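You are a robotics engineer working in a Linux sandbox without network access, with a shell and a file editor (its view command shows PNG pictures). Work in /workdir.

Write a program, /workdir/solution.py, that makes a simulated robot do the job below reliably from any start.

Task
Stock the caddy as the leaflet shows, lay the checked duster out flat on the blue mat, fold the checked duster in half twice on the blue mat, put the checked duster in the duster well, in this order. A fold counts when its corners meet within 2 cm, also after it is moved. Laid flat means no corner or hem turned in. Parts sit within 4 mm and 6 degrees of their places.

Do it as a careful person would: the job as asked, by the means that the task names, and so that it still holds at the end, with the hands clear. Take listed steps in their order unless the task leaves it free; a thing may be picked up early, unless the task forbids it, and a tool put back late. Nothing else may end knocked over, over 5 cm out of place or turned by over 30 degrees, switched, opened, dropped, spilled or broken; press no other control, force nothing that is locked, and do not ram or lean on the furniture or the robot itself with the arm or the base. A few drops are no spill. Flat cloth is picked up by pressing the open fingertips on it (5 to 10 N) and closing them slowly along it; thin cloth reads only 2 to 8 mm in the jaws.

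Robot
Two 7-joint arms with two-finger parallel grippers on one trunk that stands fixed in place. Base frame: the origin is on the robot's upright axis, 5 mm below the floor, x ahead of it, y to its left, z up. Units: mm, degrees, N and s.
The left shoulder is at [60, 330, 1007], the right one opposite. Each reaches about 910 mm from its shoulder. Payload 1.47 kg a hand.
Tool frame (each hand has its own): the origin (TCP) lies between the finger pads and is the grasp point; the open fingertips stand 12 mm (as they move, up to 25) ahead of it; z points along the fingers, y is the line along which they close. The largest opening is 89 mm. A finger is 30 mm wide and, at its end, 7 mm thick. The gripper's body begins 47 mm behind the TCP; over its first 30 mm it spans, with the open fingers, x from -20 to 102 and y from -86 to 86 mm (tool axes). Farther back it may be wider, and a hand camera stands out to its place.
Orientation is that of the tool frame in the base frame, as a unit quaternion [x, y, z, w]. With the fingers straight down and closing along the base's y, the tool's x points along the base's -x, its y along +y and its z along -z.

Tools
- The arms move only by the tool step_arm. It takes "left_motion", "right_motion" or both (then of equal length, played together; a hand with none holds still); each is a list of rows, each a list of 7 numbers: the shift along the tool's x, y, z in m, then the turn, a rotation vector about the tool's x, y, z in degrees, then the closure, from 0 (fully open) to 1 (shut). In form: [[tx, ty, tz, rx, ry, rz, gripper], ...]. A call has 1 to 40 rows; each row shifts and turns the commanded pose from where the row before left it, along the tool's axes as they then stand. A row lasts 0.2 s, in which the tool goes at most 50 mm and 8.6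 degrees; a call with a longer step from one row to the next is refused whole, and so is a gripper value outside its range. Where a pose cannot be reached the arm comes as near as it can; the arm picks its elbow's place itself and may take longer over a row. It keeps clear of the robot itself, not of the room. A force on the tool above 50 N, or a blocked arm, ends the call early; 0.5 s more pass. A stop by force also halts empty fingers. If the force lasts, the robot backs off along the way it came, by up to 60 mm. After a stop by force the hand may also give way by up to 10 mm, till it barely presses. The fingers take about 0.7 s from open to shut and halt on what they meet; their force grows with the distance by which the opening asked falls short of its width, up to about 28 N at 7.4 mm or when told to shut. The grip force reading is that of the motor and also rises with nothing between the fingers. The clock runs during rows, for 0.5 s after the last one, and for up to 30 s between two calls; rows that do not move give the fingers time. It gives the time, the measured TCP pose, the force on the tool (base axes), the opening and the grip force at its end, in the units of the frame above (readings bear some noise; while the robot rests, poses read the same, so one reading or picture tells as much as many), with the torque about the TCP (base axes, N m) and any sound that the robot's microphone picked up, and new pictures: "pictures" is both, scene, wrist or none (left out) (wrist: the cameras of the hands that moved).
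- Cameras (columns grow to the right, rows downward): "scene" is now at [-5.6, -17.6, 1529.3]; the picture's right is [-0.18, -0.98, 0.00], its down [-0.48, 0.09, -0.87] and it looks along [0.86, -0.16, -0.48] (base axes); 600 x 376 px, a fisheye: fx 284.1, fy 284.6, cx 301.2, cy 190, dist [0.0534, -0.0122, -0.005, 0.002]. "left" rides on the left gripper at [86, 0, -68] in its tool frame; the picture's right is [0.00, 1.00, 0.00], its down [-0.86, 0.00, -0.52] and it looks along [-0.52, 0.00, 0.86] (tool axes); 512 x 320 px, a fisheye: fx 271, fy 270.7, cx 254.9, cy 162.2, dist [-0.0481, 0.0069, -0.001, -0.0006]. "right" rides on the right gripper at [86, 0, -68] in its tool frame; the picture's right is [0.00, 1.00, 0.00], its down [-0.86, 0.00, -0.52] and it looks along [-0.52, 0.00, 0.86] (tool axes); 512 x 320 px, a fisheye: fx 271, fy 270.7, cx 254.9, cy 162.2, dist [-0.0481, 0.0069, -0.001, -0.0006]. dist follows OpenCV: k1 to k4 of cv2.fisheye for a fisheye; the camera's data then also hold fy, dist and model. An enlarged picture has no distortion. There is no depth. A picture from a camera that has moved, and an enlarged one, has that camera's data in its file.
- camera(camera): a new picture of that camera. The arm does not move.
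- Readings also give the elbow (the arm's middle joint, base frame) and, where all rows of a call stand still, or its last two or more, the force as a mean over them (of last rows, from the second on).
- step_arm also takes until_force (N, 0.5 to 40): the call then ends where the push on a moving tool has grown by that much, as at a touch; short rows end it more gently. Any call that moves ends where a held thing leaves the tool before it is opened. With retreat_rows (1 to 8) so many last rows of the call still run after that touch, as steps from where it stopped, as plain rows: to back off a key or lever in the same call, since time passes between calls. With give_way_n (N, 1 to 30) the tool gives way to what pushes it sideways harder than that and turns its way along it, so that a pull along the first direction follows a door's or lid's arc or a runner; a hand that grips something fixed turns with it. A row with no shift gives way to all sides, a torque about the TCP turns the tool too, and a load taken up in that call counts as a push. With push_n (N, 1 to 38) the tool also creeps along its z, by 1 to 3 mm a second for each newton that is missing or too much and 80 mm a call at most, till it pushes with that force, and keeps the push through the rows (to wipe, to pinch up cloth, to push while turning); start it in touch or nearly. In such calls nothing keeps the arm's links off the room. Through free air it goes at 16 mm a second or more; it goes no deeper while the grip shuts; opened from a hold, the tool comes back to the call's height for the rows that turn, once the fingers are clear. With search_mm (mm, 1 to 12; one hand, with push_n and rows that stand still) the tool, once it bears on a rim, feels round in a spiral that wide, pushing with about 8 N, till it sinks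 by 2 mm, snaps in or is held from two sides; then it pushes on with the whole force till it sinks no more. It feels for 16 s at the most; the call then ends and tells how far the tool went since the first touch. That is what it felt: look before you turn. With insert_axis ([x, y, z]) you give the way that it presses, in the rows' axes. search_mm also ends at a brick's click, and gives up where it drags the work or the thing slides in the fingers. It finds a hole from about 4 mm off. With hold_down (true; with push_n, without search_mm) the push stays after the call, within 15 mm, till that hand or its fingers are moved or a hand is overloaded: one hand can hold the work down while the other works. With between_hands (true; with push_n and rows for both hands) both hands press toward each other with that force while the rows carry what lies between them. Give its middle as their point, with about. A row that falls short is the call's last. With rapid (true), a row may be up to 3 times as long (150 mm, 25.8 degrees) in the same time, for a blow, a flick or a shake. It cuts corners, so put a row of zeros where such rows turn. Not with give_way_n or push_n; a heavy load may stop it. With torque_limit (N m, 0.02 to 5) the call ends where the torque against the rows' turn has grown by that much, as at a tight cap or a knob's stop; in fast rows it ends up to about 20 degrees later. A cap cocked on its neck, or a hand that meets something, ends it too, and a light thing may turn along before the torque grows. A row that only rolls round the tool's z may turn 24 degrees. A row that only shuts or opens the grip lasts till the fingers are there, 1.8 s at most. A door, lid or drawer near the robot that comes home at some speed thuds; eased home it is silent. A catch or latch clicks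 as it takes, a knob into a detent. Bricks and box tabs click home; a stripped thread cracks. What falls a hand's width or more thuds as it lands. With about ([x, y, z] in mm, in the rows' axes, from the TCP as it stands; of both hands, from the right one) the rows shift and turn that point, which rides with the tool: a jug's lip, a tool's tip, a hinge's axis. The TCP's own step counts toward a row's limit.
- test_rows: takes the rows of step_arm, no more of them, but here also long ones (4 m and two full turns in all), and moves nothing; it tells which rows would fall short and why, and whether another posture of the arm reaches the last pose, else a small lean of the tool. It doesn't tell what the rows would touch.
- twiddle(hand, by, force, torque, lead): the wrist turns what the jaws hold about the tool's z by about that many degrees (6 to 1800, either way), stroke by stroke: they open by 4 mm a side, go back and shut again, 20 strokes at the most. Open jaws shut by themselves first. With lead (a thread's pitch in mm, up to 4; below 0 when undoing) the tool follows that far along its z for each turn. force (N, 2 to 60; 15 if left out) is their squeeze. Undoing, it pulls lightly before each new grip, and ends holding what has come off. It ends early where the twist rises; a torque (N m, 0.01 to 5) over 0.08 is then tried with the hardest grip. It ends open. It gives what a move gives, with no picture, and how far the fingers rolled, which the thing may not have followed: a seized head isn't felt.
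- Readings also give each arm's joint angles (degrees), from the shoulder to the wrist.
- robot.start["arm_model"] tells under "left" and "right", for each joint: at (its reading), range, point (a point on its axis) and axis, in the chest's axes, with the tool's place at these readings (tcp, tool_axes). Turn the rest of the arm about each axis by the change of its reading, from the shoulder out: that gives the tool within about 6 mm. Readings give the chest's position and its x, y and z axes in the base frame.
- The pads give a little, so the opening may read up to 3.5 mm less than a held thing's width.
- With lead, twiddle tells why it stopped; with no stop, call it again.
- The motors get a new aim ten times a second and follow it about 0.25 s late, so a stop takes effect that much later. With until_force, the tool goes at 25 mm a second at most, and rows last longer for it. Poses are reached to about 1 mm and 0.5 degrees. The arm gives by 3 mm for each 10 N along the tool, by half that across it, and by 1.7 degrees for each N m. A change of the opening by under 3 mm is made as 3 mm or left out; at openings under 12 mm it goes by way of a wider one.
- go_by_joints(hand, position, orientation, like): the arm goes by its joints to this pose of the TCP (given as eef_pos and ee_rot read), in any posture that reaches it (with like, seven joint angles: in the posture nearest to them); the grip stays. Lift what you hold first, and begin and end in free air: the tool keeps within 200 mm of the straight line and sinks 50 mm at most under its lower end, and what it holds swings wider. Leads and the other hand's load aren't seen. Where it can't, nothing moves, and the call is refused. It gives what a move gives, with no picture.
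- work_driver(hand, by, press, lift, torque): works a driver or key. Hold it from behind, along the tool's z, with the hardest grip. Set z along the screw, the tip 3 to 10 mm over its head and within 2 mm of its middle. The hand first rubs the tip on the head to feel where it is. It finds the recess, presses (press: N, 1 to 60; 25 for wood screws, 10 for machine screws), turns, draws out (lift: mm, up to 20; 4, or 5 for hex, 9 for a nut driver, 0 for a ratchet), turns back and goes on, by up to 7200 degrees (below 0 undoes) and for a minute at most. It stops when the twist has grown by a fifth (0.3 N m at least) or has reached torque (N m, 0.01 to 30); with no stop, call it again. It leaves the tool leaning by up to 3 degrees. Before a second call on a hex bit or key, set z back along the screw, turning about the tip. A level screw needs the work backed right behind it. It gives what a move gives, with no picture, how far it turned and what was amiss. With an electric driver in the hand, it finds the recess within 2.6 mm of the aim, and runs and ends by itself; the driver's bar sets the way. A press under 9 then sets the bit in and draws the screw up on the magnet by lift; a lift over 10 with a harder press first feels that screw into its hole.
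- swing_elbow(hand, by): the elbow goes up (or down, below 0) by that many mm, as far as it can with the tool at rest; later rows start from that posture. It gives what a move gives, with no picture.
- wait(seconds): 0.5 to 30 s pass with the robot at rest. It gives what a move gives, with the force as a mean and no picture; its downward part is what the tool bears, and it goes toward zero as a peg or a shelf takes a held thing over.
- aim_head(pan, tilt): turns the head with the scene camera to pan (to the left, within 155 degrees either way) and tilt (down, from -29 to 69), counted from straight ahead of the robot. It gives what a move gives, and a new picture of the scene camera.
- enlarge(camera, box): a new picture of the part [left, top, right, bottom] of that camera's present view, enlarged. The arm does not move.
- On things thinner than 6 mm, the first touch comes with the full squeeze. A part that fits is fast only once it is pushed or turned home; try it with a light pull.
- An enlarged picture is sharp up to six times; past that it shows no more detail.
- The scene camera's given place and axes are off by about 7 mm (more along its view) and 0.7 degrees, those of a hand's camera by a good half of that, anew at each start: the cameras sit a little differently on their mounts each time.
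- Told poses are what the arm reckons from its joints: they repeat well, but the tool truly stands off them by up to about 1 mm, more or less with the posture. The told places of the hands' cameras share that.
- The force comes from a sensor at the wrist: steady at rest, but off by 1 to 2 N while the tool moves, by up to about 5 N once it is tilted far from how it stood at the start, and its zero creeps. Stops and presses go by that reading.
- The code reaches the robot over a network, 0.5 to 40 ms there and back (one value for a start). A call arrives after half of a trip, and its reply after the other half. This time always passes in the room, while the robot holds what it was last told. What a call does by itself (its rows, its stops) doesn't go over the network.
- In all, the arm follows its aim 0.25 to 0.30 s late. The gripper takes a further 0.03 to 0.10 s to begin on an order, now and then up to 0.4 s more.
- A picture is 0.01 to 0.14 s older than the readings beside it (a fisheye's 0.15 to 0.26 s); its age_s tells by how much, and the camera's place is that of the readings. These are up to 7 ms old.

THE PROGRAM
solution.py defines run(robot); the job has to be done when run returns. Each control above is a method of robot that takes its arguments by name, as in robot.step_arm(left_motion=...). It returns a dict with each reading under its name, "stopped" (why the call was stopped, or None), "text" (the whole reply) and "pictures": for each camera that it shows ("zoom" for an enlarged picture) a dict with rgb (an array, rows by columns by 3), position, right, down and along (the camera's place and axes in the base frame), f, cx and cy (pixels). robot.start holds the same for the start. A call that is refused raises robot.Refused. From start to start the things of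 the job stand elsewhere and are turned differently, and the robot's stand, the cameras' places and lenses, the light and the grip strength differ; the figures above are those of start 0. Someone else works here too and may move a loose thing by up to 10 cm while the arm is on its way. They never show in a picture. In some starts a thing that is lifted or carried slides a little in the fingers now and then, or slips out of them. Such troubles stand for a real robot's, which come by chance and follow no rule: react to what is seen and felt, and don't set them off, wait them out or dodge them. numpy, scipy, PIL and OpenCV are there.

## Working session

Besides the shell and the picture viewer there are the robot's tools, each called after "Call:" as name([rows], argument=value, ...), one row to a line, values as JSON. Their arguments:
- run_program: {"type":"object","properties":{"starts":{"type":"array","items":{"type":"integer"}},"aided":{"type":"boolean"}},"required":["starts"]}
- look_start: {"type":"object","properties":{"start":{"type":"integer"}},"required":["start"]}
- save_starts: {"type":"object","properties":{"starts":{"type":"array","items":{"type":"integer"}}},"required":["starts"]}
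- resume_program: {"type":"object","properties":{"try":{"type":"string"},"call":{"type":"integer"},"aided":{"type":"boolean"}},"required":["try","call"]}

Start 0 reads:
time: 0.0
left_eef_pos: [374.3, 117.2, 1093.7]
left_ee_rot: [-0.002, 1.0, 0.0, 0.0]
left_ft_force: [0.0, 0.0, 0.0]
left_ft_torque: [0.0, 0.0, 0.0]
left_opening: 88.9
left_grip_force: 0.0
left_joint angles: [51.3, -19.5, -13.9, 115.1, -4.7, 83.9, -141.3]
left_elbow: [38.8, 377.0, 1300.0]
right_eef_pos: [391.9, -246.0, 1092.1]
right_ee_rot: [0.0, 1.0, 0.0, 0.001]
right_ft_force: [0.0, 0.0, 0.0]
right_ft_torque: [0.0, 0.0, 0.0]
right_opening: 88.9
right_grip_force: 0.1
right_joint angles: [87.2, -47.4, -45.8, 119.0, -32.1, 96.8, -131.9]
right_elbow: [88.9, -523.0, 1232.1]
chest position: [-0.2, 0.1, 1007.1]
chest axes: [[1.0, 0.0003, 0.0], [-0.0003, 1.0, 0.0], [0.0, 0.0, 1.0]]
head pan, tilt: [-10.4, 29.0]
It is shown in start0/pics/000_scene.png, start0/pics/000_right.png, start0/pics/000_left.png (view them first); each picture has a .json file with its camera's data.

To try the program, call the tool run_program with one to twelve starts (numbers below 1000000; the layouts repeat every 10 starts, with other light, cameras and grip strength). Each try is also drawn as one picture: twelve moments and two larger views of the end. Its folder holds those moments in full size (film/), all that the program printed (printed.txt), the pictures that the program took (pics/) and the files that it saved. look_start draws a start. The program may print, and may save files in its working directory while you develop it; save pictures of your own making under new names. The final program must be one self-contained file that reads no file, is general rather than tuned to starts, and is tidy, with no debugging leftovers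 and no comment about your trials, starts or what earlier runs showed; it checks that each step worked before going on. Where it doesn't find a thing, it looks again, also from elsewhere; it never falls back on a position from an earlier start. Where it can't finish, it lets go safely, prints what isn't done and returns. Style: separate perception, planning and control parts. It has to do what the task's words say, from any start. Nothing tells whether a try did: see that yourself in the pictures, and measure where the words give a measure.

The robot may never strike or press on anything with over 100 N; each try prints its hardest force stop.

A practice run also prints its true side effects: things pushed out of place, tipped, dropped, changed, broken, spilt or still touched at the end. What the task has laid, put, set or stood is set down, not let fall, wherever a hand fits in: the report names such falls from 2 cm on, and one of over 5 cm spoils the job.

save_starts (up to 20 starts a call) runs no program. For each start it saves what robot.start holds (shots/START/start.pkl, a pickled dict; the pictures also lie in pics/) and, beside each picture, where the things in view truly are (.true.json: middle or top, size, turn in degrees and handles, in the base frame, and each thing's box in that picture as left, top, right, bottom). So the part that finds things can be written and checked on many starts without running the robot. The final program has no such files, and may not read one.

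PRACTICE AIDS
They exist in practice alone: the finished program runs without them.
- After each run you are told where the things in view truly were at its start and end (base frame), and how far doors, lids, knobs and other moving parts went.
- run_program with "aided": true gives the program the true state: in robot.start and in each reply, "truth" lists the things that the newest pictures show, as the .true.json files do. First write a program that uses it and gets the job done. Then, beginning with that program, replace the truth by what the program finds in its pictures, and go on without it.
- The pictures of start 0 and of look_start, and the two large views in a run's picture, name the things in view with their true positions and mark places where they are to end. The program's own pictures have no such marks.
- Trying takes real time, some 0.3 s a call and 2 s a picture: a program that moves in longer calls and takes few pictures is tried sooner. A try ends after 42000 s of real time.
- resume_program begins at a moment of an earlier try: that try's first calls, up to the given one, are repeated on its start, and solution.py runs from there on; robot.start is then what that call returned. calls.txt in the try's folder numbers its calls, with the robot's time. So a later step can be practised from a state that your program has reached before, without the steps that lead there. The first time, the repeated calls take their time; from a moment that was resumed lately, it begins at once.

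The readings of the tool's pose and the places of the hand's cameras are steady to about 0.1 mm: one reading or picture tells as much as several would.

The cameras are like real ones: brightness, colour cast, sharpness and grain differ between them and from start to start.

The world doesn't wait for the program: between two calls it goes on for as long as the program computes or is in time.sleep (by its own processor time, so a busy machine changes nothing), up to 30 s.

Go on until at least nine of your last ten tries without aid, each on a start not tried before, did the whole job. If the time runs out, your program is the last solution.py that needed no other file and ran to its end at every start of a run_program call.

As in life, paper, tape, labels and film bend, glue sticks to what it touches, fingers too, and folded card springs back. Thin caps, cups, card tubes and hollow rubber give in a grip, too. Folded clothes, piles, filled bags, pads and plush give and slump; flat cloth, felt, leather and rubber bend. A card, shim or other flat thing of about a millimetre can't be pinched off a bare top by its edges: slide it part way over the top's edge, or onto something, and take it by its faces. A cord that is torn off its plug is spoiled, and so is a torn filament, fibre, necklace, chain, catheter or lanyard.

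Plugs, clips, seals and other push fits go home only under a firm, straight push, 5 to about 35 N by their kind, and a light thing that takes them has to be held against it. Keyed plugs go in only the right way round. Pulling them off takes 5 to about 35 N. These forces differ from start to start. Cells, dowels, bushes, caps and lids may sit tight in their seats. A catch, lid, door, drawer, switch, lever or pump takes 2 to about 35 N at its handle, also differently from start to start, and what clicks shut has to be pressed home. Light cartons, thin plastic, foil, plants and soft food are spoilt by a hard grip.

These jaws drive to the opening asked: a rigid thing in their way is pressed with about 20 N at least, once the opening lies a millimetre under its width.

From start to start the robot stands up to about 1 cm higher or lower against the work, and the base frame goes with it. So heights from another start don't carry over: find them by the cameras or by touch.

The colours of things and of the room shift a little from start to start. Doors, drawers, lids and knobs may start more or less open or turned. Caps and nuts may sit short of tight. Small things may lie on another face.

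```bash
cd /workdir; ls -laR . | head -50; cat start0/pics/*.json; nproc; free -g; python3 -c "import cv2, scipy, numpy; print(cv2.__version__, scipy.__version__, numpy.__version__)"; python3 --version; pip list 2>/dev/null
```

```text
.:
total 16
drwxr-xr-x  4 agent agent 4096 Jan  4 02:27 .
drwxr-xr-x 22 root  root  4096 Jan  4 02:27 ..
drwxr-xr-x  2 agent agent 4096 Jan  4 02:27 pics
drwxr-xr-x  3 agent agent 4096 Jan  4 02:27 start0

./pics:
total 8
drwxr-xr-x 2 agent agent 4096 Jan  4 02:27 .
drwxr-xr-x 4 agent agent 4096 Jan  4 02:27 ..

./start0:
total 12
drwxr-xr-x 3 agent agent 4096 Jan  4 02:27 .
drwxr-xr-x 4 agent agent 4096 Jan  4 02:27 ..
drwxr-xr-x 2 agent agent 4096 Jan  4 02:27 pics

./start0/pics:
total 820
drwxr-xr-x 2 agent agent   4096 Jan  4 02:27 .
drwxr-xr-x 3 agent agent   4096 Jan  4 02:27 ..
-rw-r--r-- 1 agent agent    269 Jan  1  1970 000_left.json
-rw-r--r-- 1 agent agent 231605 Jan  1  1970 000_left.png
-rw-r--r-- 1 agent agent    270 Jan  1  1970 000_right.json
-rw-r--r-- 1 agent agent 228497 Jan  1  1970 000_right.png
-rw-r--r-- 1 agent agent    269 Jan  1  1970 000_scene.json
-rw-r--r-- 1 agent agent 355257 Jan  1  1970 000_scene.png
{"position": [287.9, 117.4, 1162.2], "right": [-0.0022, 1.0, 0.0011], "down": [0.8565, 0.0013, 0.5161], "along": [0.5161, 0.002, -0.8565], "f": 271.0, "cx": 254.9, "cy": 162.2, "fy": 270.7, "dist": [-0.0481, 0.0069, -0.001, -0.0006], "model": "fisheye", "age_s": 0.222}{"position": [304.8, -246.4, 1158.9], "right": [0.0002, 1.0, 0.0015], "down": [0.8556, -0.0009, 0.5176], "along": [0.5176, 0.0011, -0.8556], "f": 271.0, "cx": 254.9, "cy": 162.2, "fy": 270.7, "dist": [-0.0481, 0.0069, -0.001, -0.0006], "model": "fisheye", "age_s": 0.17}{"position": [-5.6, -17.6, 1529.3], "right": [-0.1795, -0.9838, 0.0], "down":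 [-0.4767, 0.087, -0.8747], "along": [0.8605, -0.157, -0.4846], "f": 284.1, "cx": 301.2, "cy": 190.0, "fy": 284.6, "dist": [0.0534, -0.0122, -0.005, 0.002], "model": "fisheye", "age_s": 0.251}2
               total        used        free      shared  buff/cache   available
Mem:               3           0           3           0           0           3
Swap:              0           0           0
4.12.0 1.16.1 2.3.5
Python 3.13.15
```

View /workdir/start0/pics/000_scene.png

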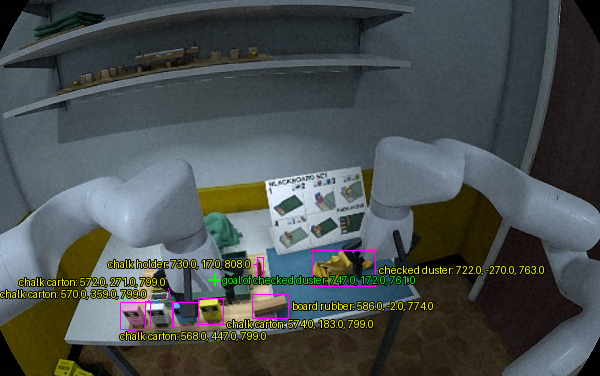

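View /workdir/start0/pics/000_right.png

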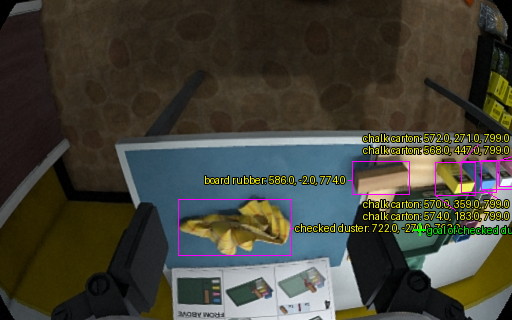

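View /workdir/start0/pics/000_left.png

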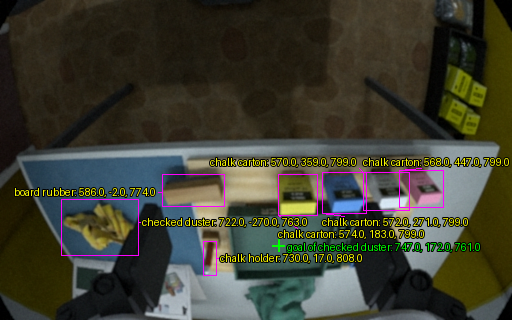

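Call:
save_starts(starts=[0,1,2,3,4,5,6,7,8,9,10,11,12,13,14,15,16,17,18,19])

```text
shots/0: start.pkl, pics/000_scene.true.json, pics/000_right.true.json, pics/000_left.true.json
shots/1: start.pkl, pics/000_scene.true.json, pics/000_right.true.json, pics/000_left.true.json
shots/2: start.pkl, pics/000_scene.true.json, pics/000_right.true.json, pics/000_left.true.json
shots/3: start.pkl, pics/000_scene.true.json, pics/000_right.true.json, pics/000_left.true.json
shots/4: start.pkl, pics/000_scene.true.json, pics/000_right.true.json, pics/000_left.true.json
shots/5: start.pkl, pics/000_scene.true.json, pics/000_right.true.json, pics/000_left.true.json
shots/6: start.pkl, pics/000_scene.true.json, pics/000_right.true.json, pics/000_left.true.json
shots/7: start.pkl, pics/000_scene.true.json, pics/000_right.true.json, pics/000_left.true.json
shots/8: start.pkl, pics/000_scene.true.json, pics/000_right.true.json, pics/000_left.true.json
shots/9: start.pkl, pics/000_scene.true.json, pics/000_right.true.json, pics/000_left.true.json
shots/10: start.pkl, pics/000_scene.true.json, pics/000_right.true.json, pics/000_left.true.json
shots/11: start.pkl, pics/000_scene.true.json, pics/000_right.true.json, pics/000_left.true.json
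shots/12: start.pkl, pics/000_scene.true.json, pics/000_right.true.json, pics/000_left.true.json
shots/13: start.pkl, pics/000_scene.true.json, pics/000_right.true.json, pics/000_left.true.json
shots/14: start.pkl, pics/000_scene.true.json, pics/000_right.true.json, pics/000_left.true.json
shots/15: start.pkl, pics/000_scene.true.json, pics/000_right.true.json, pics/000_left.true.json
shots/16: start.pkl, pics/000_scene.true.json, pics/000_right.true.json, pics/000_left.true.json
shots/17: start.pkl, pics/000_scene.true.json, pics/000_right.true.json, pics/000_left.true.json
shots/18: start.pkl, pics/000_scene.true.json, pics/000_right.true.json, pics/000_left.true.json
shots/19: start.pkl, pics/000_scene.true.json, pics/000_right.true.json, pics/000_left.true.json
```

Call:
look_start(start=1)

```text
time: 0.0
left_eef_pos: [436.0, 155.5, 1055.9]
left_ee_rot: [0.0, 1.0, 0.001, 0.0]
left_ft_force: [0.0, 0.0, 0.0]
left_ft_torque: [0.0, 0.0, 0.0]
left_opening: 88.7
left_grip_force: 0.0
left_joint angles: [49.9, -13.7, -22.1, 115.5, -5.3, 77.3, -150.5]
left_elbow: [61.2, 360.0, 1303.0]
right_eef_pos: [424.6, -183.9, 1014.3]
right_ee_rot: [0.0, 1.0, 0.0, 0.0]
right_ft_force: [0.0, 0.0, 0.0]
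right_ft_torque: [0.0, 0.0, 0.0]
right_opening: 88.7
right_grip_force: 0.1
right_joint angles: [66.1, -21.5, -38.4, 125.5, -13.8, 72.1, -146.0]
right_elbow: [61.9, -406.1, 1295.0]
chest position: [0.1, 0.0, 1006.9]
chest axes: [[1.0, -0.0002, 0.0], [0.0002, 1.0, 0.0], [0.0, 0.0, 1.0]]
head pan, tilt: [19.9, 53.5]
pictures: runs/002_start1/pics/000_scene.png, runs/002_start1/pics/000_right.png, runs/002_start1/pics/000_left.png
```

```bash
cd /workdir; ls shots/0 shots/0/pics; cat shots/0/pics/000_scene.true.json; echo; python3 -c "
import pickle
d=pickle.load(open('shots/0/start.pkl','rb'))
for k,v in d.items():
    if k!='pictures': print(k,repr(v))
for k,v in d['pictures'].items(): print(k,{a:(b if a!='rgb' else b.shape) for a,b in v.items()})
"
```

```text
shots/0:
pics
start.pkl

shots/0/pics:
000_left.json
000_left.png
000_left.true.json
000_right.json
000_right.png
000_right.true.json
000_scene.json
000_scene.png
000_scene.true.json
{"time_s": 0.0, "things": [{"name": "chalk carton", "centre": [568.0, 447.0, 799.0], "size": [58.0, 24.0, 85.0], "yaw": -89.0, "tilt": 0, "foot_top_z": [756.0, 841.0], "box": [120, 302, 150, 329]}, {"name": "chalk carton", "centre": [570.0, 359.0, 799.0], "size": [58.0, 24.0, 85.0], "yaw": -89.0, "tilt": 0, "foot_top_z": [756.0, 841.0], "box": [145, 301, 173, 329]}, {"name": "chalk carton", "centre": [572.0, 271.0, 799.0], "size": [58.0, 24.0, 85.0], "yaw": -89.0, "tilt": 0, "foot_top_z": [756.0, 841.0], "box": [172, 302, 198, 327]}, {"name": "chalk carton", "centre": [574.0, 183.0, 799.0], "size": [58.0, 24.0, 85.0], "yaw": -89.0, "tilt": 0, "foot_top_z": [756.0, 841.0], "box": [198, 298, 223, 324]}, {"name": "board rubber", "centre": [586.0, -2.0, 774.0], "size": [36.0, 110.0, 36.0], "yaw": 9.0, "tilt": 0, "foot_top_z": [756.0, 792.0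], "box": [252, 294, 288, 318]}, {"name": "chalk holder", "centre": [730.0, 17.0, 808.0], "size": [16.0, 16.0, 104.0], "yaw": -89.0, "tilt": 0, "foot_top_z": [756.0, 860.0], "box": [257, 257, 263, 276]}, {"name": "checked duster", "centre": [722.0, -270.0, 763.0], "corners": [[727.0, -176.0, 759.0], [643.0, -245.0, 762.0], [730.0, -417.0, 746.0], [757.0, -409.0, 746.0]], "top_z": 801.0, "own_corners": [[716.0, -217.0, 746.0], [643.0, -245.0, 762.0], [757.0, -409.0, 746.0], [777.0, -230.0, 748.0]], "lies_open": 0.25, "box": [312, 250, 375, 286]}, {"name": "blue mat", "top": [723.0, -257.0, 745.0], "size": [480.0, 380.0], "yaw": -89.0}, {"name": "duster well", "top": [747.0, 172.0, 761.0], "size": [210.0, 210.0], "yaw": -89.0}]}
stopped None
text 'time: 0.0\nleft_eef_pos: [374.3, 117.2, 1093.7]\nleft_ee_rot: [-0.002, 1.0, 0.0, 0.0]\nleft_ft_force: [0.0, 0.0, 0.0]\nleft_ft_torque: [0.0, 0.0, 0.0]\nleft_opening: 88.9\nleft_grip_force: 0.0\nleft_joint angles: [51.3, -19.5, -13.9, 115.1, -4.7, 83.9, -141.3]\nleft_elbow: [38.8, 377.0, 1300.0]\nright_eef_pos: [391.9, -246.0, 1092.1]\nright_ee_rot: [0.0, 1.0, 0.0, 0.001]\nright_ft_force: [0.0, 0.0, 0.0]\nright_ft_torque: [0.0, 0.0, 0.0]\nright_opening: 88.9\nright_grip_force: 0.1\nright_joint angles: [87.2, -47.4, -45.8, 119.0, -32.1, 96.8, -131.9]\nright_elbow: [88.9, -523.0, 1232.1]\nchest position: [-0.2, 0.1, 1007.1]\nchest axes: [[1.0, 0.0003, 0.0], [-0.0003, 1.0, 0.0], [0.0, 0.0, 1.0]]\nhead pan, tilt: [-10.4, 29.0]'
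time 0.0
left_eef_pos [374.3, 117.2, 1093.7]
left_ee_rot [-0.002, 1.0, 0.0, 0.0]
left_ft_force [0.0, 0.0, 0.0]
left_ft_torque [0.0, 0.0, 0.0]
left_opening 88.9
left_grip_force 0.0
left_joint angles [51.3, -19.5, -13.9, 115.1, -4.7, 83.9, -141.3]
left_elbow [38.8, 377.0, 1300.0]
right_eef_pos [391.9, -246.0, 1092.1]
right_ee_rot [0.0, 1.0, 0.0, 0.001]
right_ft_force [0.0, 0.0, 0.0]
right_ft_torque [0.0, 0.0, 0.0]
right_opening 88.9
right_grip_force 0.1
right_joint angles [87.2, -47.4, -45.8, 119.0, -32.1, 96.8, -131.9]
right_elbow [88.9, -523.0, 1232.1]
chest position [-0.2, 0.1, 1007.1]
chest axes [[1.0, 0.0003, 0.0], [-0.0003, 1.0, 0.0], [0.0, 0.0, 1.0]]
head pan, tilt [-10.4, 29.0]
arm_model {'left': {'at': [51.27, -19.53, -13.95, 115.13, -4.66, 83.93, -141.27], 'range': [[-175.0, 175.0], [-116.0, 118.0], [-175.0, 175.0], [-3.0, 181.0], [-175.0, 175.0], [-95.0, 178.0], [-175.0, 175.0]], 'point': [[60.0, 330.0, 0.0], [60.0, 330.0, 0.0], [-1.3, 406.4, 276.1], [38.6, 376.9, 293.2], [315.2, 164.2, 333.5], [315.2, 164.2, 333.5], [374.5, 116.9, 236.5]], 'axis': [[0.0, 0.0, -1.0], [0.7801, 0.6257, 0.0], [0.2092, -0.2608, -0.9425], [0.6149, 0.7845, -0.0806], [-0.7772, 0.6202, 0.1065], [0.6237, 0.7816, 0.0002], [0.0005, -0.0006, 1.0]], 'slides': [False, False, False, False, False, False, False], 'tcp': [374.5, 117.0, 86.7], 'tool_axes': [[-1.0, -0.0024, 0.0005], [-0.0024, 1.0, 0.0006], [-0.0005, 0.0006, -1.0]]}, 'right': {'at': [87.24, -47.41, -45.77, 119.04, -32.13, 96.84, -131.87], 'range': [[-175.0, 175.0], [-116.0, 118.0], [-175.0, 175.0], [-3.0, 181.0], [-175.0, 175.0], [-95.0, 178.0], [-175.0, 175.0]], 'point': [[60.0, -330.0, 0.0], [60.0, -330.0, 0.0], [49.6, -545.5, 198.3], [88.4, -522.5, 225.2], [340.8, -302.8, 331.7], [340.8, -302.8, 331.7], [391.6, -246.2, 234.8]], 'axis':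 [[0.0, 0.0, 1.0], [-0.9988, 0.0481, 0.0], [-0.0354, -0.7354, 0.6767], [-0.6734, 0.5179, 0.5275], [0.6628, 0.739, 0.1206], [-0.7444, 0.6677, -0.0006], [0.0014, 0.0007, -1.0]], 'slides': [False, False, False, False, False, False, False], 'tcp': [391.9, -246.1, 85.0], 'tool_axes': [[-1.0, 0.0004, -0.0014], [0.0004, 1.0, 0.0007], [0.0014, 0.0007, -1.0]]}}
scene {'position': array([  -5.6,  -17.6, 1529.3]), 'right': array([-0.1795, -0.9838,  0.    ]), 'down': array([-0.4767,  0.087 , -0.8747]), 'along': array([ 0.8605, -0.157 , -0.4846]), 'f': 284.1, 'cx': 301.2, 'cy': 190.0, 'fy': 284.6, 'dist': array([ 0.0534, -0.0122, -0.005 ,  0.002 ]), 'model': 'fisheye', 'age_s': 0.251, 'rgb': (376, 600, 3)}
right {'position': array([ 304.8, -246.4, 1158.9]), 'right': array([2.0e-04, 1.0e+00, 1.5e-03]), 'down': array([ 0.8556, -0.0009,  0.5176]), 'along': array([ 0.5176,  0.0011, -0.8556]), 'f': 271.0, 'cx': 254.9, 'cy': 162.2, 'fy': 270.7, 'dist': array([-0.0481,  0.0069, -0.001 , -0.0006]), 'model': 'fisheye', 'age_s': 0.17, 'rgb': (320, 512, 3)}
left {'position': array([ 287.9,  117.4, 1162.2]), 'right': array([-0.0022,  1.    ,  0.0011]), 'down': array([0.8565, 0.0013, 0.5161]), 'along': array([ 0.5161,  0.002 , -0.8565]), 'f': 271.0, 'cx': 254.9, 'cy': 162.2, 'fy': 270.7, 'dist': array([-0.0481,  0.0069, -0.001 , -0.0006]), 'model': 'fisheye', 'age_s': 0.222, 'rgb': (320, 512, 3)}
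```

```bash
cd /workdir; mkdir -p tmp; python3 -c "
import pickle, numpy as np
from PIL import Image
ims=[]
for s in range(10):
    d=pickle.load(open(f'shots/{s}/start.pkl','rb'))
    ims.append(d['pictures']['scene']['rgb'])
ims+= [np.zeros_like(ims[0])]*2
Image.fromarray(np.vstack([np.hstack(ims[i*3:i*3+3]) for i in range(4)])).save('tmp/scenes.png')
"
```

```text
(no output)
```

View /workdir/tmp/scenes.png

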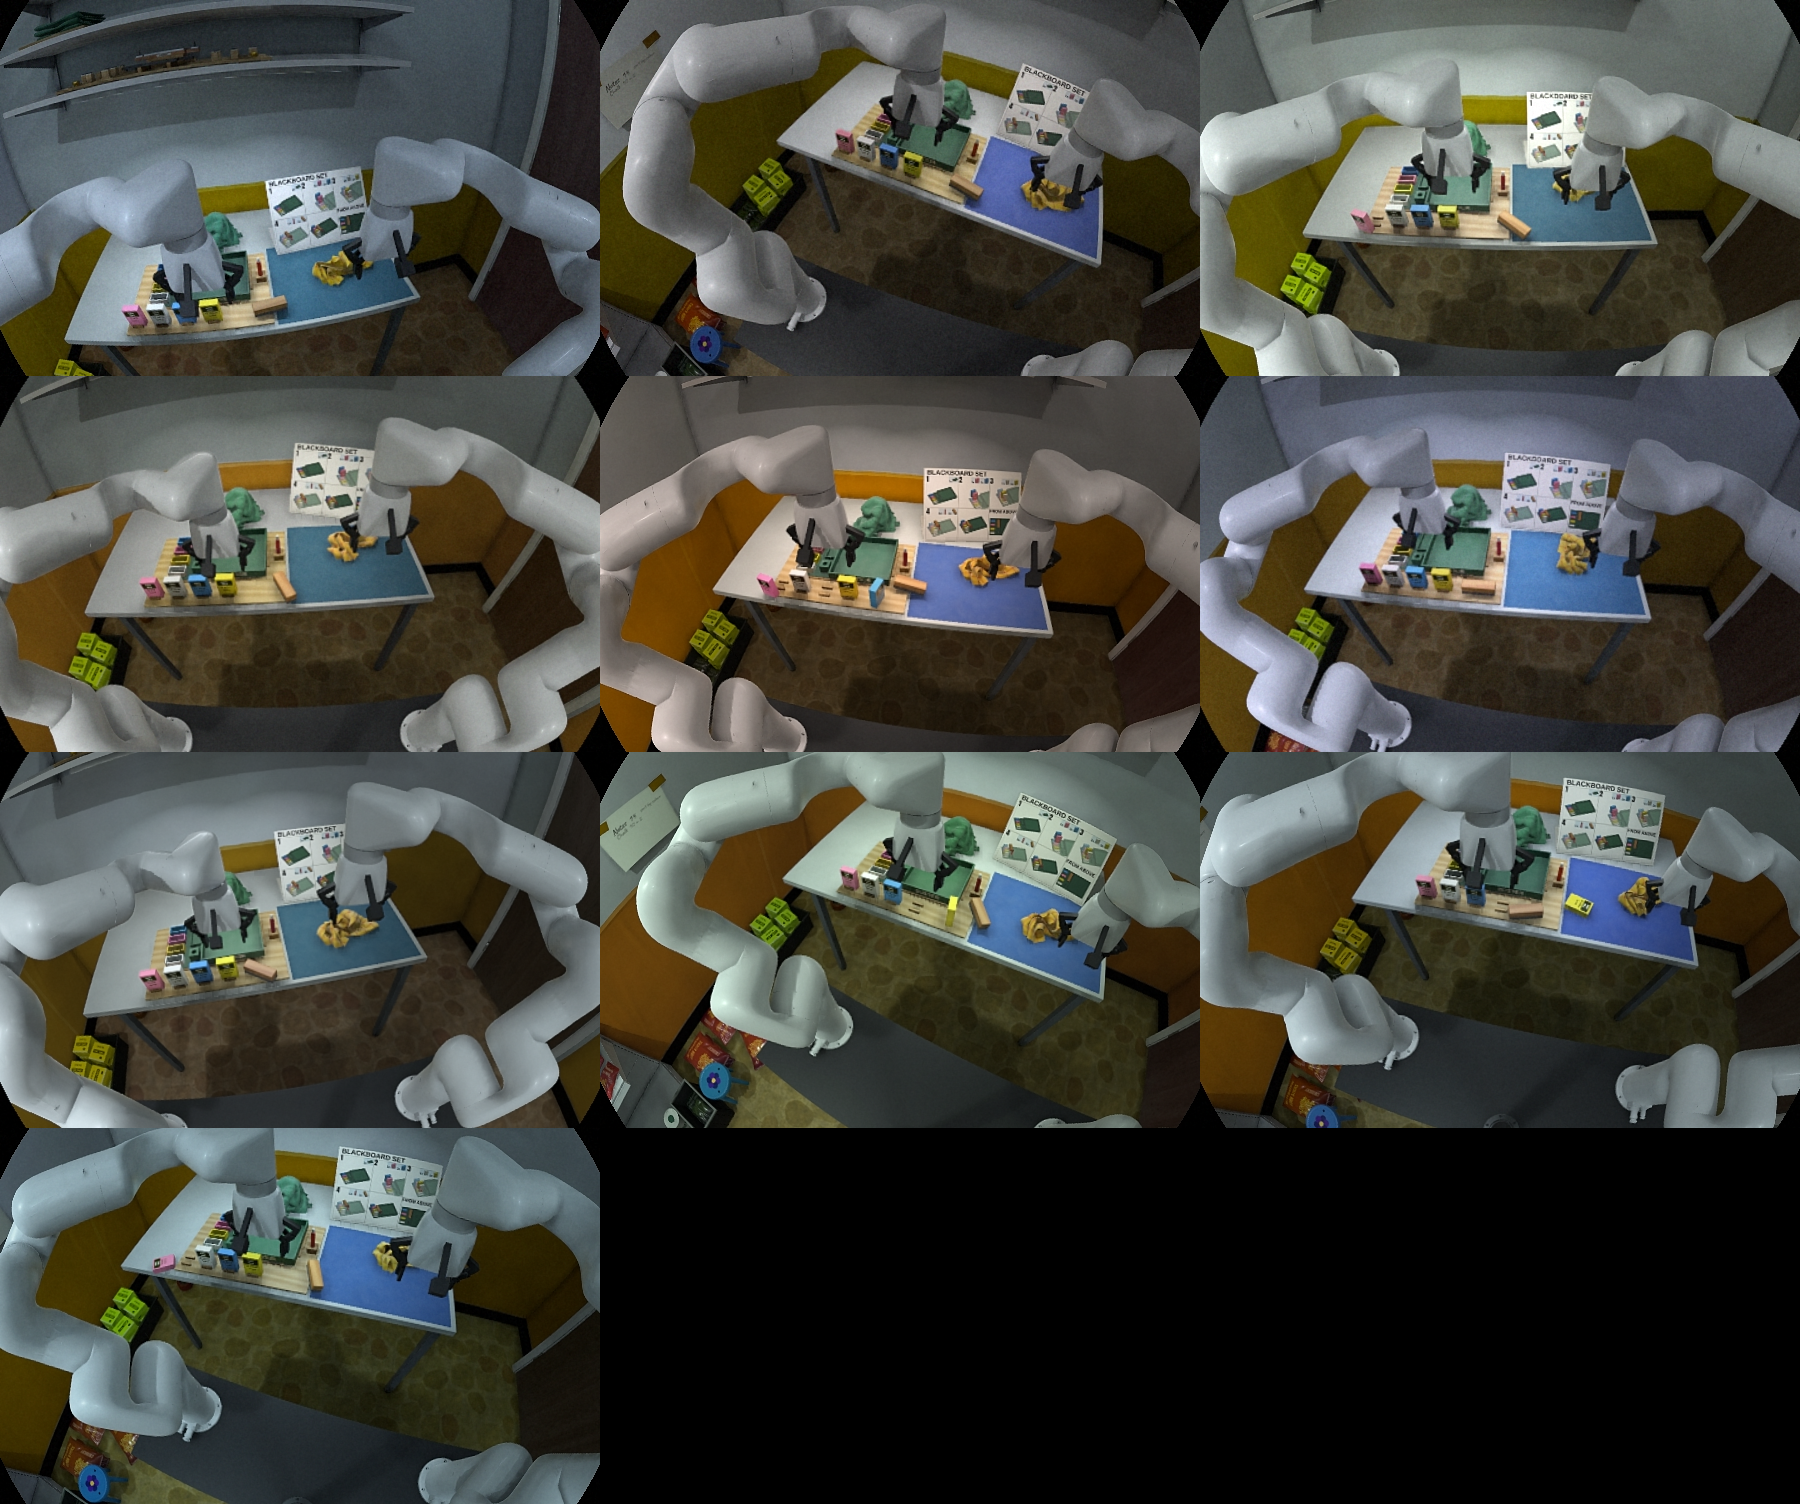

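```bash
cd /workdir; python3 -c "
import json
for s in range(20):
    seen={}
    for c in ['scene','left','right']:
        for t in json.load(open(f'shots/{s}/pics/000_{c}.true.json'))['things']:
            t.pop('box',None)
            seen[json.dumps(t)]=t
    print('---',s)
    for t in seen.values():
        if t['name']=='checked duster': print('  ',t['name'],t['centre'],t['top_z'],t['own_corners'],t['lies_open'])
        else: print('  ',*[v for k,v in t.items()])
"
```

```text
--- 0
   chalk carton [568.0, 447.0, 799.0] [58.0, 24.0, 85.0] -89.0 0 [756.0, 841.0]
   chalk carton [570.0, 359.0, 799.0] [58.0, 24.0, 85.0] -89.0 0 [756.0, 841.0]
   chalk carton [572.0, 271.0, 799.0] [58.0, 24.0, 85.0] -89.0 0 [756.0, 841.0]
   chalk carton [574.0, 183.0, 799.0] [58.0, 24.0, 85.0] -89.0 0 [756.0, 841.0]
   board rubber [586.0, -2.0, 774.0] [36.0, 110.0, 36.0] 9.0 0 [756.0, 792.0]
   chalk holder [730.0, 17.0, 808.0] [16.0, 16.0, 104.0] -89.0 0 [756.0, 860.0]
   checked duster [722.0, -270.0, 763.0] 801.0 [[716.0, -217.0, 746.0], [643.0, -245.0, 762.0], [757.0, -409.0, 746.0], [777.0, -230.0, 748.0]] 0.25
   blue mat [723.0, -257.0, 745.0] [480.0, 380.0] -89.0
   duster well [747.0, 172.0, 761.0] [210.0, 210.0] -89.0
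--- 1
   chalk carton [597.0, 462.0, 785.0] [58.0, 24.0, 85.0] -95.0 0 [743.0, 828.0]
   chalk carton [589.0, 375.0, 785.0] [58.0, 24.0, 85.0] -95.0 0 [743.0, 828.0]
   chalk carton [581.0, 287.0, 785.0] [58.0, 24.0, 85.0] -95.0 0 [743.0, 828.0]
   chalk carton [573.0, 200.0, 785.0] [58.0, 24.0, 85.0] -95.0 0 [743.0, 828.0]
   board rubber [565.0, 11.0, 761.0] [36.0, 110.0, 36.0] 162.0 0 [743.0, 779.0]
   chalk holder [710.0, 16.0, 795.0] [16.0, 16.0, 104.0] -95.0 0 [743.0, 847.0]
   checked duster [660.0, -279.0, 747.0] 783.0 [[650.0, -219.0, 733.0], [578.0, -249.0, 738.0], [689.0, -395.0, 733.0], [711.0, -234.0, 734.0]] 0.3
   blue mat [672.0, -255.0, 732.0] [480.0, 380.0] -95.0
   duster well [744.0, 169.0, 748.0] [210.0, 210.0] -95.0
   caddy kit board [703.0, 244.0, 749.0] [500.0, 340.0, 35.0] -95.0 0 [732.0, 767.0]
   blackboard caddy [750.0, 240.0, 760.0] [364.0, 222.0, 35.0] -95.0 0 [743.0, 778.0]
--- 2
   chalk carton [508.0, 498.0, 799.0] [58.0, 24.0, 85.0] -104.0 0 [757.0, 842.0]
   chalk carton [542.0, 382.0, 799.0] [58.0, 24.0, 85.0] -88.0 0 [757.0, 842.0]
   chalk carton [544.0, 294.0, 799.0] [58.0, 24.0, 85.0] -88.0 0 [757.0, 842.0]
   chalk carton [547.0, 206.0, 799.0] [58.0, 24.0, 85.0] -88.0 0 [757.0, 842.0]
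   board rubber [548.0, -2.0, 773.0] [36.0, 110.0, 36.0] -35.0 10 [746.0, 800.0]
   chalk holder [704.0, 40.0, 809.0] [16.0, 16.0, 104.0] -88.0 0 [757.0, 861.0]
   checked duster [769.0, -246.0, 761.0] 797.0 [[739.0, -202.0, 747.0], [676.0, -229.0, 758.0], [813.0, -377.0, 747.0], [809.0, -207.0, 748.0]] 0.3
   blue mat [699.0, -234.0, 746.0] [480.0, 380.0] -88.0
   duster well [720.0, 196.0, 762.0] [210.0, 210.0] -88.0
   caddy kit board [670.0, 265.0, 763.0] [500.0, 340.0, 35.0] -88.0 0 [746.0, 781.0]
   blackboard caddy [718.0, 267.0, 774.0] [364.0, 222.0, 35.0] -88.0 0 [757.0, 792.0]
--- 3
   chalk carton [529.0, 475.0, 798.0] [58.0, 24.0, 85.0] -88.0 0 [756.0, 841.0]
   chalk carton [532.0, 387.0, 798.0] [58.0, 24.0, 85.0] -88.0 0 [756.0, 841.0]
   chalk carton [534.0, 299.0, 798.0] [58.0, 24.0, 85.0] -88.0 0 [756.0, 841.0]
   chalk carton [537.0, 211.0, 798.0] [58.0, 24.0, 85.0] -88.0 0 [756.0, 841.0]
   board rubber [542.0, 24.0, 774.0] [36.0, 110.0, 36.0] 115.0 0 [756.0, 792.0]
   chalk holder [695.0, 46.0, 808.0] [16.0, 16.0, 104.0] -88.0 0 [756.0, 860.0]
   checked duster [754.0, -223.0, 763.0] 806.0 [[735.0, -167.0, 745.0], [668.0, -229.0, 761.0], [812.0, -297.0, 745.0], [815.0, -184.0, 745.0]] 0.24
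   blue mat [691.0, -228.0, 745.0] [480.0, 380.0] -88.0
   duster well [711.0, 202.0, 761.0] [210.0, 210.0] -88.0
   caddy kit board [660.0, 271.0, 762.0] [500.0, 340.0, 35.0] -88.0 0 [745.0, 780.0]
   blackboard caddy [708.0, 273.0, 773.0] [364.0, 222.0, 35.0] -88.0 0 [756.0, 791.0]
--- 4
   chalk carton [520.0, 564.0, 801.0] [58.0, 24.0, 85.0] 79.0 0 [758.0, 843.0]
   chalk carton [561.0, 451.0, 801.0] [58.0, 24.0, 85.0] -90.0 0 [758.0, 843.0]
   chalk carton [553.0, 174.0, 801.0] [58.0, 24.0, 85.0] 165.0 0 [758.0, 843.0]
   chalk carton [562.0, 275.0, 801.0] [58.0, 24.0, 85.0] -90.0 0 [758.0, 843.0]
   board rubber [626.0, 75.0, 776.0] [36.0, 110.0, 36.0] 177.0 11 [747.0, 804.0]
   chalk holder [716.0, 105.0, 810.0] [16.0, 16.0, 104.0] -90.0 0 [758.0, 862.0]
   checked duster [763.0, -196.0, 764.0] 803.0 [[747.0, -144.0, 748.0], [671.0, -176.0, 763.0], [808.0, -312.0, 748.0], [799.0, -149.0, 753.0]] 0.29
   blue mat [705.0, -169.0, 747.0] [480.0, 380.0] -90.0
   duster well [735.0, 260.0, 763.0] [210.0, 210.0] -90.0
--- 5
   chalk carton [503.0, 570.0, 793.0] [58.0, 24.0, 85.0] -85.0 0 [750.0, 835.0]
   chalk carton [510.0, 482.0, 793.0] [58.0, 24.0, 85.0] -85.0 0 [750.0, 835.0]
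   chalk carton [518.0, 395.0, 793.0] [58.0, 24.0, 85.0] -85.0 0 [750.0, 835.0]
   chalk carton [525.0, 307.0, 793.0] [58.0, 24.0, 85.0] -85.0 0 [750.0, 835.0]
   board rubber [534.0, 188.0, 768.0] [36.0, 110.0, 36.0] 5.0 0 [750.0, 786.0]
   chalk holder [691.0, 150.0, 802.0] [16.0, 16.0, 104.0] -85.0 0 [750.0, 854.0]
   checked duster [763.0, -131.0, 754.0] 787.0 [[708.0, -100.0, 740.0], [682.0, -174.0, 755.0], [863.0, -171.0, 740.0], [773.0, -61.0, 740.0]] 0.29
   blue mat [700.0, -124.0, 739.0] [480.0, 380.0] -85.0
   duster well [698.0, 306.0, 755.0] [210.0, 210.0] -85.0
   caddy kit board [645.0, 373.0, 757.0] [500.0, 340.0, 35.0] -85.0 0 [739.0, 774.0]
   blackboard caddy [693.0, 377.0, 768.0] [364.0, 222.0, 35.0] -85.0 0 [750.0, 785.0]
--- 6
   chalk carton [547.0, 401.0, 787.0] [58.0, 24.0, 85.0] -88.0 0 [744.0, 829.0]
   chalk carton [550.0, 313.0, 787.0] [58.0, 24.0, 85.0] -88.0 0 [744.0, 829.0]
   chalk carton [553.0, 225.0, 787.0] [58.0, 24.0, 85.0] -88.0 0 [744.0, 829.0]
   chalk carton [556.0, 137.0, 787.0] [58.0, 24.0, 85.0] -88.0 0 [744.0, 829.0]
   board rubber [547.0, 33.0, 762.0] [36.0, 110.0, 36.0] -35.0 0 [744.0, 780.0]
   chalk holder [715.0, -28.0, 796.0] [16.0, 16.0, 104.0] -88.0 0 [744.0, 848.0]
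   checked duster [699.0, -289.0, 749.0] 789.0 [[682.0, -230.0, 734.0], [615.0, -273.0, 743.0], [727.0, -416.0, 734.0], [758.0, -246.0, 736.0]] 0.3
   blue mat [711.0, -302.0, 733.0] [480.0, 380.0] -88.0
   duster well [730.0, 128.0, 749.0] [210.0, 210.0] -88.0
   caddy kit board [679.0, 197.0, 751.0] [500.0, 340.0, 35.0] -88.0 0 [733.0, 768.0]
   blackboard caddy [727.0, 199.0, 762.0] [364.0, 222.0, 35.0] -88.0 0 [744.0, 779.0]
--- 7
   chalk carton [525.0, 593.0, 785.0] [58.0, 24.0, 85.0] -86.0 0 [743.0, 828.0]
   chalk carton [531.0, 505.0, 785.0] [58.0, 24.0, 85.0] -86.0 0 [743.0, 828.0]
   chalk carton [538.0, 418.0, 785.0] [58.0, 24.0, 85.0] -86.0 0 [743.0, 828.0]
   chalk carton [557.0, 206.0, 785.0] [58.0, 24.0, 85.0] 16.0 0 [743.0, 828.0]
   board rubber [623.0, 126.0, 758.0] [36.0, 110.0, 36.0] 132.0 11 [732.0, 785.0]
   chalk holder [710.0, 172.0, 795.0] [16.0, 16.0, 104.0] -86.0 0 [743.0, 847.0]
   checked duster [705.0, -111.0, 749.0] 785.0 [[679.0, -59.0, 733.0], [618.0, -80.0, 740.0], [744.0, -180.0, 733.0], [738.0, -51.0, 739.0]] 0.26
   blue mat [719.0, -102.0, 732.0] [480.0, 380.0] -86.0
   duster well [719.0, 328.0, 748.0] [210.0, 210.0] -86.0
   caddy kit board [665.0, 395.0, 749.0] [500.0, 340.0, 35.0] -86.0 0 [732.0, 767.0]
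--- 8
   chalk carton [549.0, 411.0, 797.0] [58.0, 24.0, 85.0] -90.0 0 [755.0, 840.0]
   chalk carton [549.0, 323.0, 797.0] [58.0, 24.0, 85.0] -90.0 0 [755.0, 840.0]
   chalk carton [548.0, 235.0, 797.0] [58.0, 24.0, 85.0] -90.0 0 [755.0, 840.0]
   chalk carton [617.0, -106.0, 756.0] [58.0, 24.0, 85.0] -18.0 90 [744.0, 768.0]
   board rubber [535.0, 66.0, 773.0] [36.0, 110.0, 36.0] -162.0 0 [755.0, 791.0]
   chalk holder [699.0, -24.0, 807.0] [16.0, 16.0, 104.0] -90.0 0 [755.0, 859.0]
   checked duster [716.0, -341.0, 760.0] 796.0 [[682.0, -305.0, 744.0], [632.0, -352.0, 758.0], [804.0, -436.0, 744.0], [738.0, -284.0, 747.0]] 0.26
   blue mat [684.0, -298.0, 744.0] [480.0, 380.0] -90.0
   duster well [720.0, 131.0, 760.0] [210.0, 210.0] -90.0
   caddy kit board [673.0, 202.0, 761.0] [500.0, 340.0, 35.0] -90.0 0 [744.0, 779.0]
--- 9
   chalk carton [485.0, 726.0, 747.0] [58.0, 24.0, 85.0] 35.0 90 [735.0, 759.0]
   chalk carton [528.0, 544.0, 789.0] [58.0, 24.0, 85.0] -86.0 0 [746.0, 831.0]
   chalk carton [535.0, 456.0, 789.0] [58.0, 24.0, 85.0] -86.0 0 [746.0, 831.0]
   chalk carton [541.0, 368.0, 789.0] [58.0, 24.0, 85.0] -86.0 0 [746.0, 831.0]
   board rubber [581.0, 165.0, 762.0] [36.0, 110.0, 36.0] 116.0 15 [735.0, 789.0]
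   chalk holder [707.0, 210.0, 798.0] [16.0, 16.0, 104.0] -86.0 0 [746.0, 850.0]
   checked duster [790.0, -103.0, 752.0] 796.0 [[773.0, -45.0, 736.0], [697.0, -81.0, 742.0], [850.0, -187.0, 736.0], [838.0, -42.0, 736.0]] 0.3
   blue mat [714.0, -64.0, 735.0] [480.0, 380.0] -86.0
   duster well [715.0, 366.0, 751.0] [210.0, 210.0] -86.0
   caddy kit board [662.0, 434.0, 753.0] [500.0, 340.0, 35.0] -86.0 0 [735.0, 770.0]
--- 10
   chalk carton [568.0, 447.0, 799.0] [58.0, 24.0, 85.0] -89.0 0 [756.0, 841.0]
   chalk carton [570.0, 359.0, 799.0] [58.0, 24.0, 85.0] -89.0 0 [756.0, 841.0]
   chalk carton [572.0, 271.0, 799.0] [58.0, 24.0, 85.0] -89.0 0 [756.0, 841.0]
   chalk carton [574.0, 183.0, 799.0] [58.0, 24.0, 85.0] -89.0 0 [756.0, 841.0]
   board rubber [586.0, -2.0, 774.0] [36.0, 110.0, 36.0] 9.0 0 [756.0, 792.0]
   chalk holder [730.0, 17.0, 808.0] [16.0, 16.0, 104.0] -89.0 0 [756.0, 860.0]
   checked duster [722.0, -270.0, 763.0] 801.0 [[716.0, -217.0, 746.0], [643.0, -245.0, 762.0], [757.0, -409.0, 746.0], [777.0, -230.0, 748.0]] 0.25
   blue mat [723.0, -257.0, 745.0] [480.0, 380.0] -89.0
   duster well [747.0, 172.0, 761.0] [210.0, 210.0] -89.0
   caddy kit board [697.0, 242.0, 763.0] [500.0, 340.0, 35.0] -89.0 0 [745.0, 780.0]
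   blackboard caddy [745.0, 243.0, 774.0] [364.0, 222.0, 35.0] -89.0 0 [756.0, 791.0]
--- 11
   chalk carton [597.0, 462.0, 785.0] [58.0, 24.0, 85.0] -95.0 0 [743.0, 828.0]
   chalk carton [589.0, 375.0, 785.0] [58.0, 24.0, 85.0] -95.0 0 [743.0, 828.0]
   chalk carton [581.0, 287.0, 785.0] [58.0, 24.0, 85.0] -95.0 0 [743.0, 828.0]
   chalk carton [573.0, 200.0, 785.0] [58.0, 24.0, 85.0] -95.0 0 [743.0, 828.0]
   board rubber [565.0, 11.0, 761.0] [36.0, 110.0, 36.0] 162.0 0 [743.0, 779.0]
   chalk holder [710.0, 16.0, 795.0] [16.0, 16.0, 104.0] -95.0 0 [743.0, 847.0]
   checked duster [660.0, -279.0, 747.0] 783.0 [[650.0, -219.0, 733.0], [578.0, -249.0, 738.0], [689.0, -395.0, 733.0], [711.0, -234.0, 734.0]] 0.3
   blue mat [672.0, -255.0, 732.0] [480.0, 380.0] -95.0
   duster well [744.0, 169.0, 748.0] [210.0, 210.0] -95.0
   caddy kit board [703.0, 244.0, 749.0] [500.0, 340.0, 35.0] -95.0 0 [732.0, 767.0]
   blackboard caddy [750.0, 240.0, 760.0] [364.0, 222.0, 35.0] -95.0 0 [743.0, 778.0]
--- 12
   chalk carton [508.0, 498.0, 799.0] [58.0, 24.0, 85.0] -104.0 0 [757.0, 842.0]
   chalk carton [542.0, 382.0, 799.0] [58.0, 24.0, 85.0] -88.0 0 [757.0, 842.0]
   chalk carton [544.0, 294.0, 799.0] [58.0, 24.0, 85.0] -88.0 0 [757.0, 842.0]
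   chalk carton [547.0, 206.0, 799.0] [58.0, 24.0, 85.0] -88.0 0 [757.0, 842.0]
   board rubber [548.0, -2.0, 773.0] [36.0, 110.0, 36.0] -35.0 10 [746.0, 800.0]
   chalk holder [704.0, 40.0, 809.0] [16.0, 16.0, 104.0] -88.0 0 [757.0, 861.0]
   checked duster [769.0, -246.0, 761.0] 797.0 [[739.0, -202.0, 747.0], [676.0, -229.0, 758.0], [813.0, -377.0, 747.0], [809.0, -207.0, 748.0]] 0.3
   blue mat [699.0, -234.0, 746.0] [480.0, 380.0] -88.0
   duster well [720.0, 196.0, 762.0] [210.0, 210.0] -88.0
   caddy kit board [670.0, 265.0, 763.0] [500.0, 340.0, 35.0] -88.0 0 [746.0, 781.0]
   blackboard caddy [718.0, 267.0, 774.0] [364.0, 222.0, 35.0] -88.0 0 [757.0, 792.0]
--- 13
   chalk carton [529.0, 475.0, 798.0] [58.0, 24.0, 85.0] -88.0 0 [756.0, 841.0]
   chalk carton [532.0, 387.0, 798.0] [58.0, 24.0, 85.0] -88.0 0 [756.0, 841.0]
   chalk carton [534.0, 299.0, 798.0] [58.0, 24.0, 85.0] -88.0 0 [756.0, 841.0]
   chalk carton [537.0, 211.0, 798.0] [58.0, 24.0, 85.0] -88.0 0 [756.0, 841.0]
   board rubber [542.0, 24.0, 774.0] [36.0, 110.0, 36.0] 115.0 0 [756.0, 792.0]
   chalk holder [695.0, 46.0, 808.0] [16.0, 16.0, 104.0] -88.0 0 [756.0, 860.0]
   checked duster [754.0, -223.0, 763.0] 806.0 [[735.0, -167.0, 745.0], [668.0, -229.0, 761.0], [812.0, -297.0, 745.0], [815.0, -184.0, 745.0]] 0.24
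   blue mat [691.0, -228.0, 745.0] [480.0, 380.0] -88.0
   duster well [711.0, 202.0, 761.0] [210.0, 210.0] -88.0
   caddy kit board [660.0, 271.0, 762.0] [500.0, 340.0, 35.0] -88.0 0 [745.0, 780.0]
   blackboard caddy [708.0, 273.0, 773.0] [364.0, 222.0, 35.0] -88.0 0 [756.0, 791.0]
--- 14
   chalk carton [520.0, 564.0, 801.0] [58.0, 24.0, 85.0] 79.0 0 [758.0, 843.0]
   chalk carton [562.0, 450.0, 801.0] [58.0, 24.0, 85.0] -90.0 0 [758.0, 843.0]
   chalk carton [553.0, 174.0, 801.0] [58.0, 24.0, 85.0] 165.0 0 [758.0, 843.0]
   chalk carton [562.0, 274.0, 801.0] [58.0, 24.0, 85.0] -90.0 0 [758.0, 843.0]
   board rubber [627.0, 75.0, 776.0] [36.0, 110.0, 36.0] 177.0 11 [747.0, 804.0]
   chalk holder [716.0, 105.0, 810.0] [16.0, 16.0, 104.0] -90.0 0 [758.0, 862.0]
   checked duster [763.0, -196.0, 764.0] 803.0 [[747.0, -145.0, 748.0], [671.0, -176.0, 763.0], [807.0, -312.0, 748.0], [799.0, -149.0, 753.0]] 0.29
   blue mat [704.0, -169.0, 747.0] [480.0, 380.0] -90.0
   duster well [736.0, 260.0, 763.0] [210.0, 210.0] -90.0
   caddy kit board [687.0, 331.0, 765.0] [500.0, 340.0, 35.0] -90.0 0 [747.0, 782.0]
--- 15
   chalk carton [503.0, 570.0, 793.0] [58.0, 24.0, 85.0] -85.0 0 [750.0, 835.0]
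   chalk carton [510.0, 482.0, 793.0] [58.0, 24.0, 85.0] -85.0 0 [750.0, 835.0]
   chalk carton [518.0, 395.0, 793.0] [58.0, 24.0, 85.0] -85.0 0 [750.0, 835.0]
   chalk carton [525.0, 307.0, 793.0] [58.0, 24.0, 85.0] -85.0 0 [750.0, 835.0]
   board rubber [534.0, 188.0, 768.0] [36.0, 110.0, 36.0] 5.0 0 [750.0, 786.0]
   chalk holder [691.0, 150.0, 802.0] [16.0, 16.0, 104.0] -85.0 0 [750.0, 854.0]
   checked duster [763.0, -131.0, 754.0] 787.0 [[708.0, -100.0, 740.0], [682.0, -174.0, 755.0], [863.0, -171.0, 740.0], [773.0, -61.0, 740.0]] 0.29
   blue mat [700.0, -124.0, 739.0] [480.0, 380.0] -85.0
   duster well [698.0, 306.0, 755.0] [210.0, 210.0] -85.0
--- 16
   chalk carton [547.0, 401.0, 787.0] [58.0, 24.0, 85.0] -88.0 0 [744.0, 829.0]
   chalk carton [550.0, 313.0, 787.0] [58.0, 24.0, 85.0] -88.0 0 [744.0, 829.0]
   chalk carton [553.0, 225.0, 787.0] [58.0, 24.0, 85.0] -88.0 0 [744.0, 829.0]
   chalk carton [556.0, 137.0, 787.0] [58.0, 24.0, 85.0] -88.0 0 [744.0, 829.0]
   board rubber [547.0, 33.0, 762.0] [36.0, 110.0, 36.0] -35.0 0 [744.0, 780.0]
   chalk holder [715.0, -28.0, 796.0] [16.0, 16.0, 104.0] -88.0 0 [744.0, 848.0]
   checked duster [699.0, -289.0, 749.0] 789.0 [[682.0, -230.0, 734.0], [615.0, -273.0, 743.0], [727.0, -416.0, 734.0], [758.0, -246.0, 736.0]] 0.3
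   blue mat [711.0, -302.0, 733.0] [480.0, 380.0] -88.0
   duster well [730.0, 128.0, 749.0] [210.0, 210.0] -88.0
   caddy kit board [679.0, 197.0, 751.0] [500.0, 340.0, 35.0] -88.0 0 [733.0, 768.0]
   blackboard caddy [727.0, 199.0, 762.0] [364.0, 222.0, 35.0] -88.0 0 [744.0, 779.0]
--- 17
   chalk carton [525.0, 593.0, 785.0] [58.0, 24.0, 85.0] -86.0 0 [743.0, 828.0]
   chalk carton [531.0, 505.0, 785.0] [58.0, 24.0, 85.0] -86.0 0 [743.0, 828.0]
   chalk carton [538.0, 418.0, 785.0] [58.0, 24.0, 85.0] -86.0 0 [743.0, 828.0]
   chalk carton [557.0, 206.0, 785.0] [58.0, 24.0, 85.0] 16.0 0 [743.0, 828.0]
   board rubber [623.0, 126.0, 758.0] [36.0, 110.0, 36.0] 132.0 11 [732.0, 785.0]
   chalk holder [710.0, 172.0, 795.0] [16.0, 16.0, 104.0] -86.0 0 [743.0, 847.0]
   checked duster [705.0, -111.0, 749.0] 785.0 [[679.0, -59.0, 733.0], [618.0, -80.0, 740.0], [744.0, -180.0, 733.0], [738.0, -51.0, 739.0]] 0.26
   blue mat [719.0, -102.0, 732.0] [480.0, 380.0] -86.0
   duster well [719.0, 328.0, 748.0] [210.0, 210.0] -86.0
   caddy kit board [665.0, 395.0, 749.0] [500.0, 340.0, 35.0] -86.0 0 [732.0, 767.0]
   blackboard caddy [713.0, 399.0, 760.0] [364.0, 222.0, 35.0] -86.0 0 [743.0, 778.0]
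--- 18
   chalk carton [549.0, 411.0, 797.0] [58.0, 24.0, 85.0] -90.0 0 [755.0, 840.0]
   chalk carton [549.0, 323.0, 797.0] [58.0, 24.0, 85.0] -90.0 0 [755.0, 840.0]
   chalk carton [548.0, 235.0, 797.0] [58.0, 24.0, 85.0] -90.0 0 [755.0, 840.0]
   chalk carton [617.0, -106.0, 756.0] [58.0, 24.0, 85.0] -18.0 90 [744.0, 768.0]
   board rubber [535.0, 66.0, 773.0] [36.0, 110.0, 36.0] -162.0 0 [755.0, 791.0]
   chalk holder [699.0, -24.0, 807.0] [16.0, 16.0, 104.0] -90.0 0 [755.0, 859.0]
   checked duster [716.0, -341.0, 760.0] 796.0 [[682.0, -305.0, 744.0], [632.0, -352.0, 758.0], [804.0, -436.0, 744.0], [738.0, -284.0, 747.0]] 0.26
   blue mat [684.0, -298.0, 744.0] [480.0, 380.0] -90.0
   duster well [720.0, 131.0, 760.0] [210.0, 210.0] -90.0
   caddy kit board [673.0, 202.0, 761.0] [500.0, 340.0, 35.0] -90.0 0 [744.0, 779.0]
--- 19
   chalk carton [485.0, 726.0, 747.0] [58.0, 24.0, 85.0] 35.0 90 [735.0, 759.0]
   chalk carton [528.0, 544.0, 789.0] [58.0, 24.0, 85.0] -86.0 0 [746.0, 831.0]
   chalk carton [535.0, 456.0, 789.0] [58.0, 24.0, 85.0] -86.0 0 [746.0, 831.0]
   chalk carton [541.0, 368.0, 789.0] [58.0, 24.0, 85.0] -86.0 0 [746.0, 831.0]
   board rubber [581.0, 165.0, 762.0] [36.0, 110.0, 36.0] 116.0 15 [735.0, 789.0]
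   chalk holder [707.0, 210.0, 798.0] [16.0, 16.0, 104.0] -86.0 0 [746.0, 850.0]
   checked duster [790.0, -103.0, 752.0] 796.0 [[773.0, -45.0, 736.0], [697.0, -81.0, 742.0], [850.0, -187.0, 736.0], [838.0, -42.0, 736.0]] 0.3
   blue mat [714.0, -64.0, 735.0] [480.0, 380.0] -86.0
   duster well [715.0, 366.0, 751.0] [210.0, 210.0] -86.0
```

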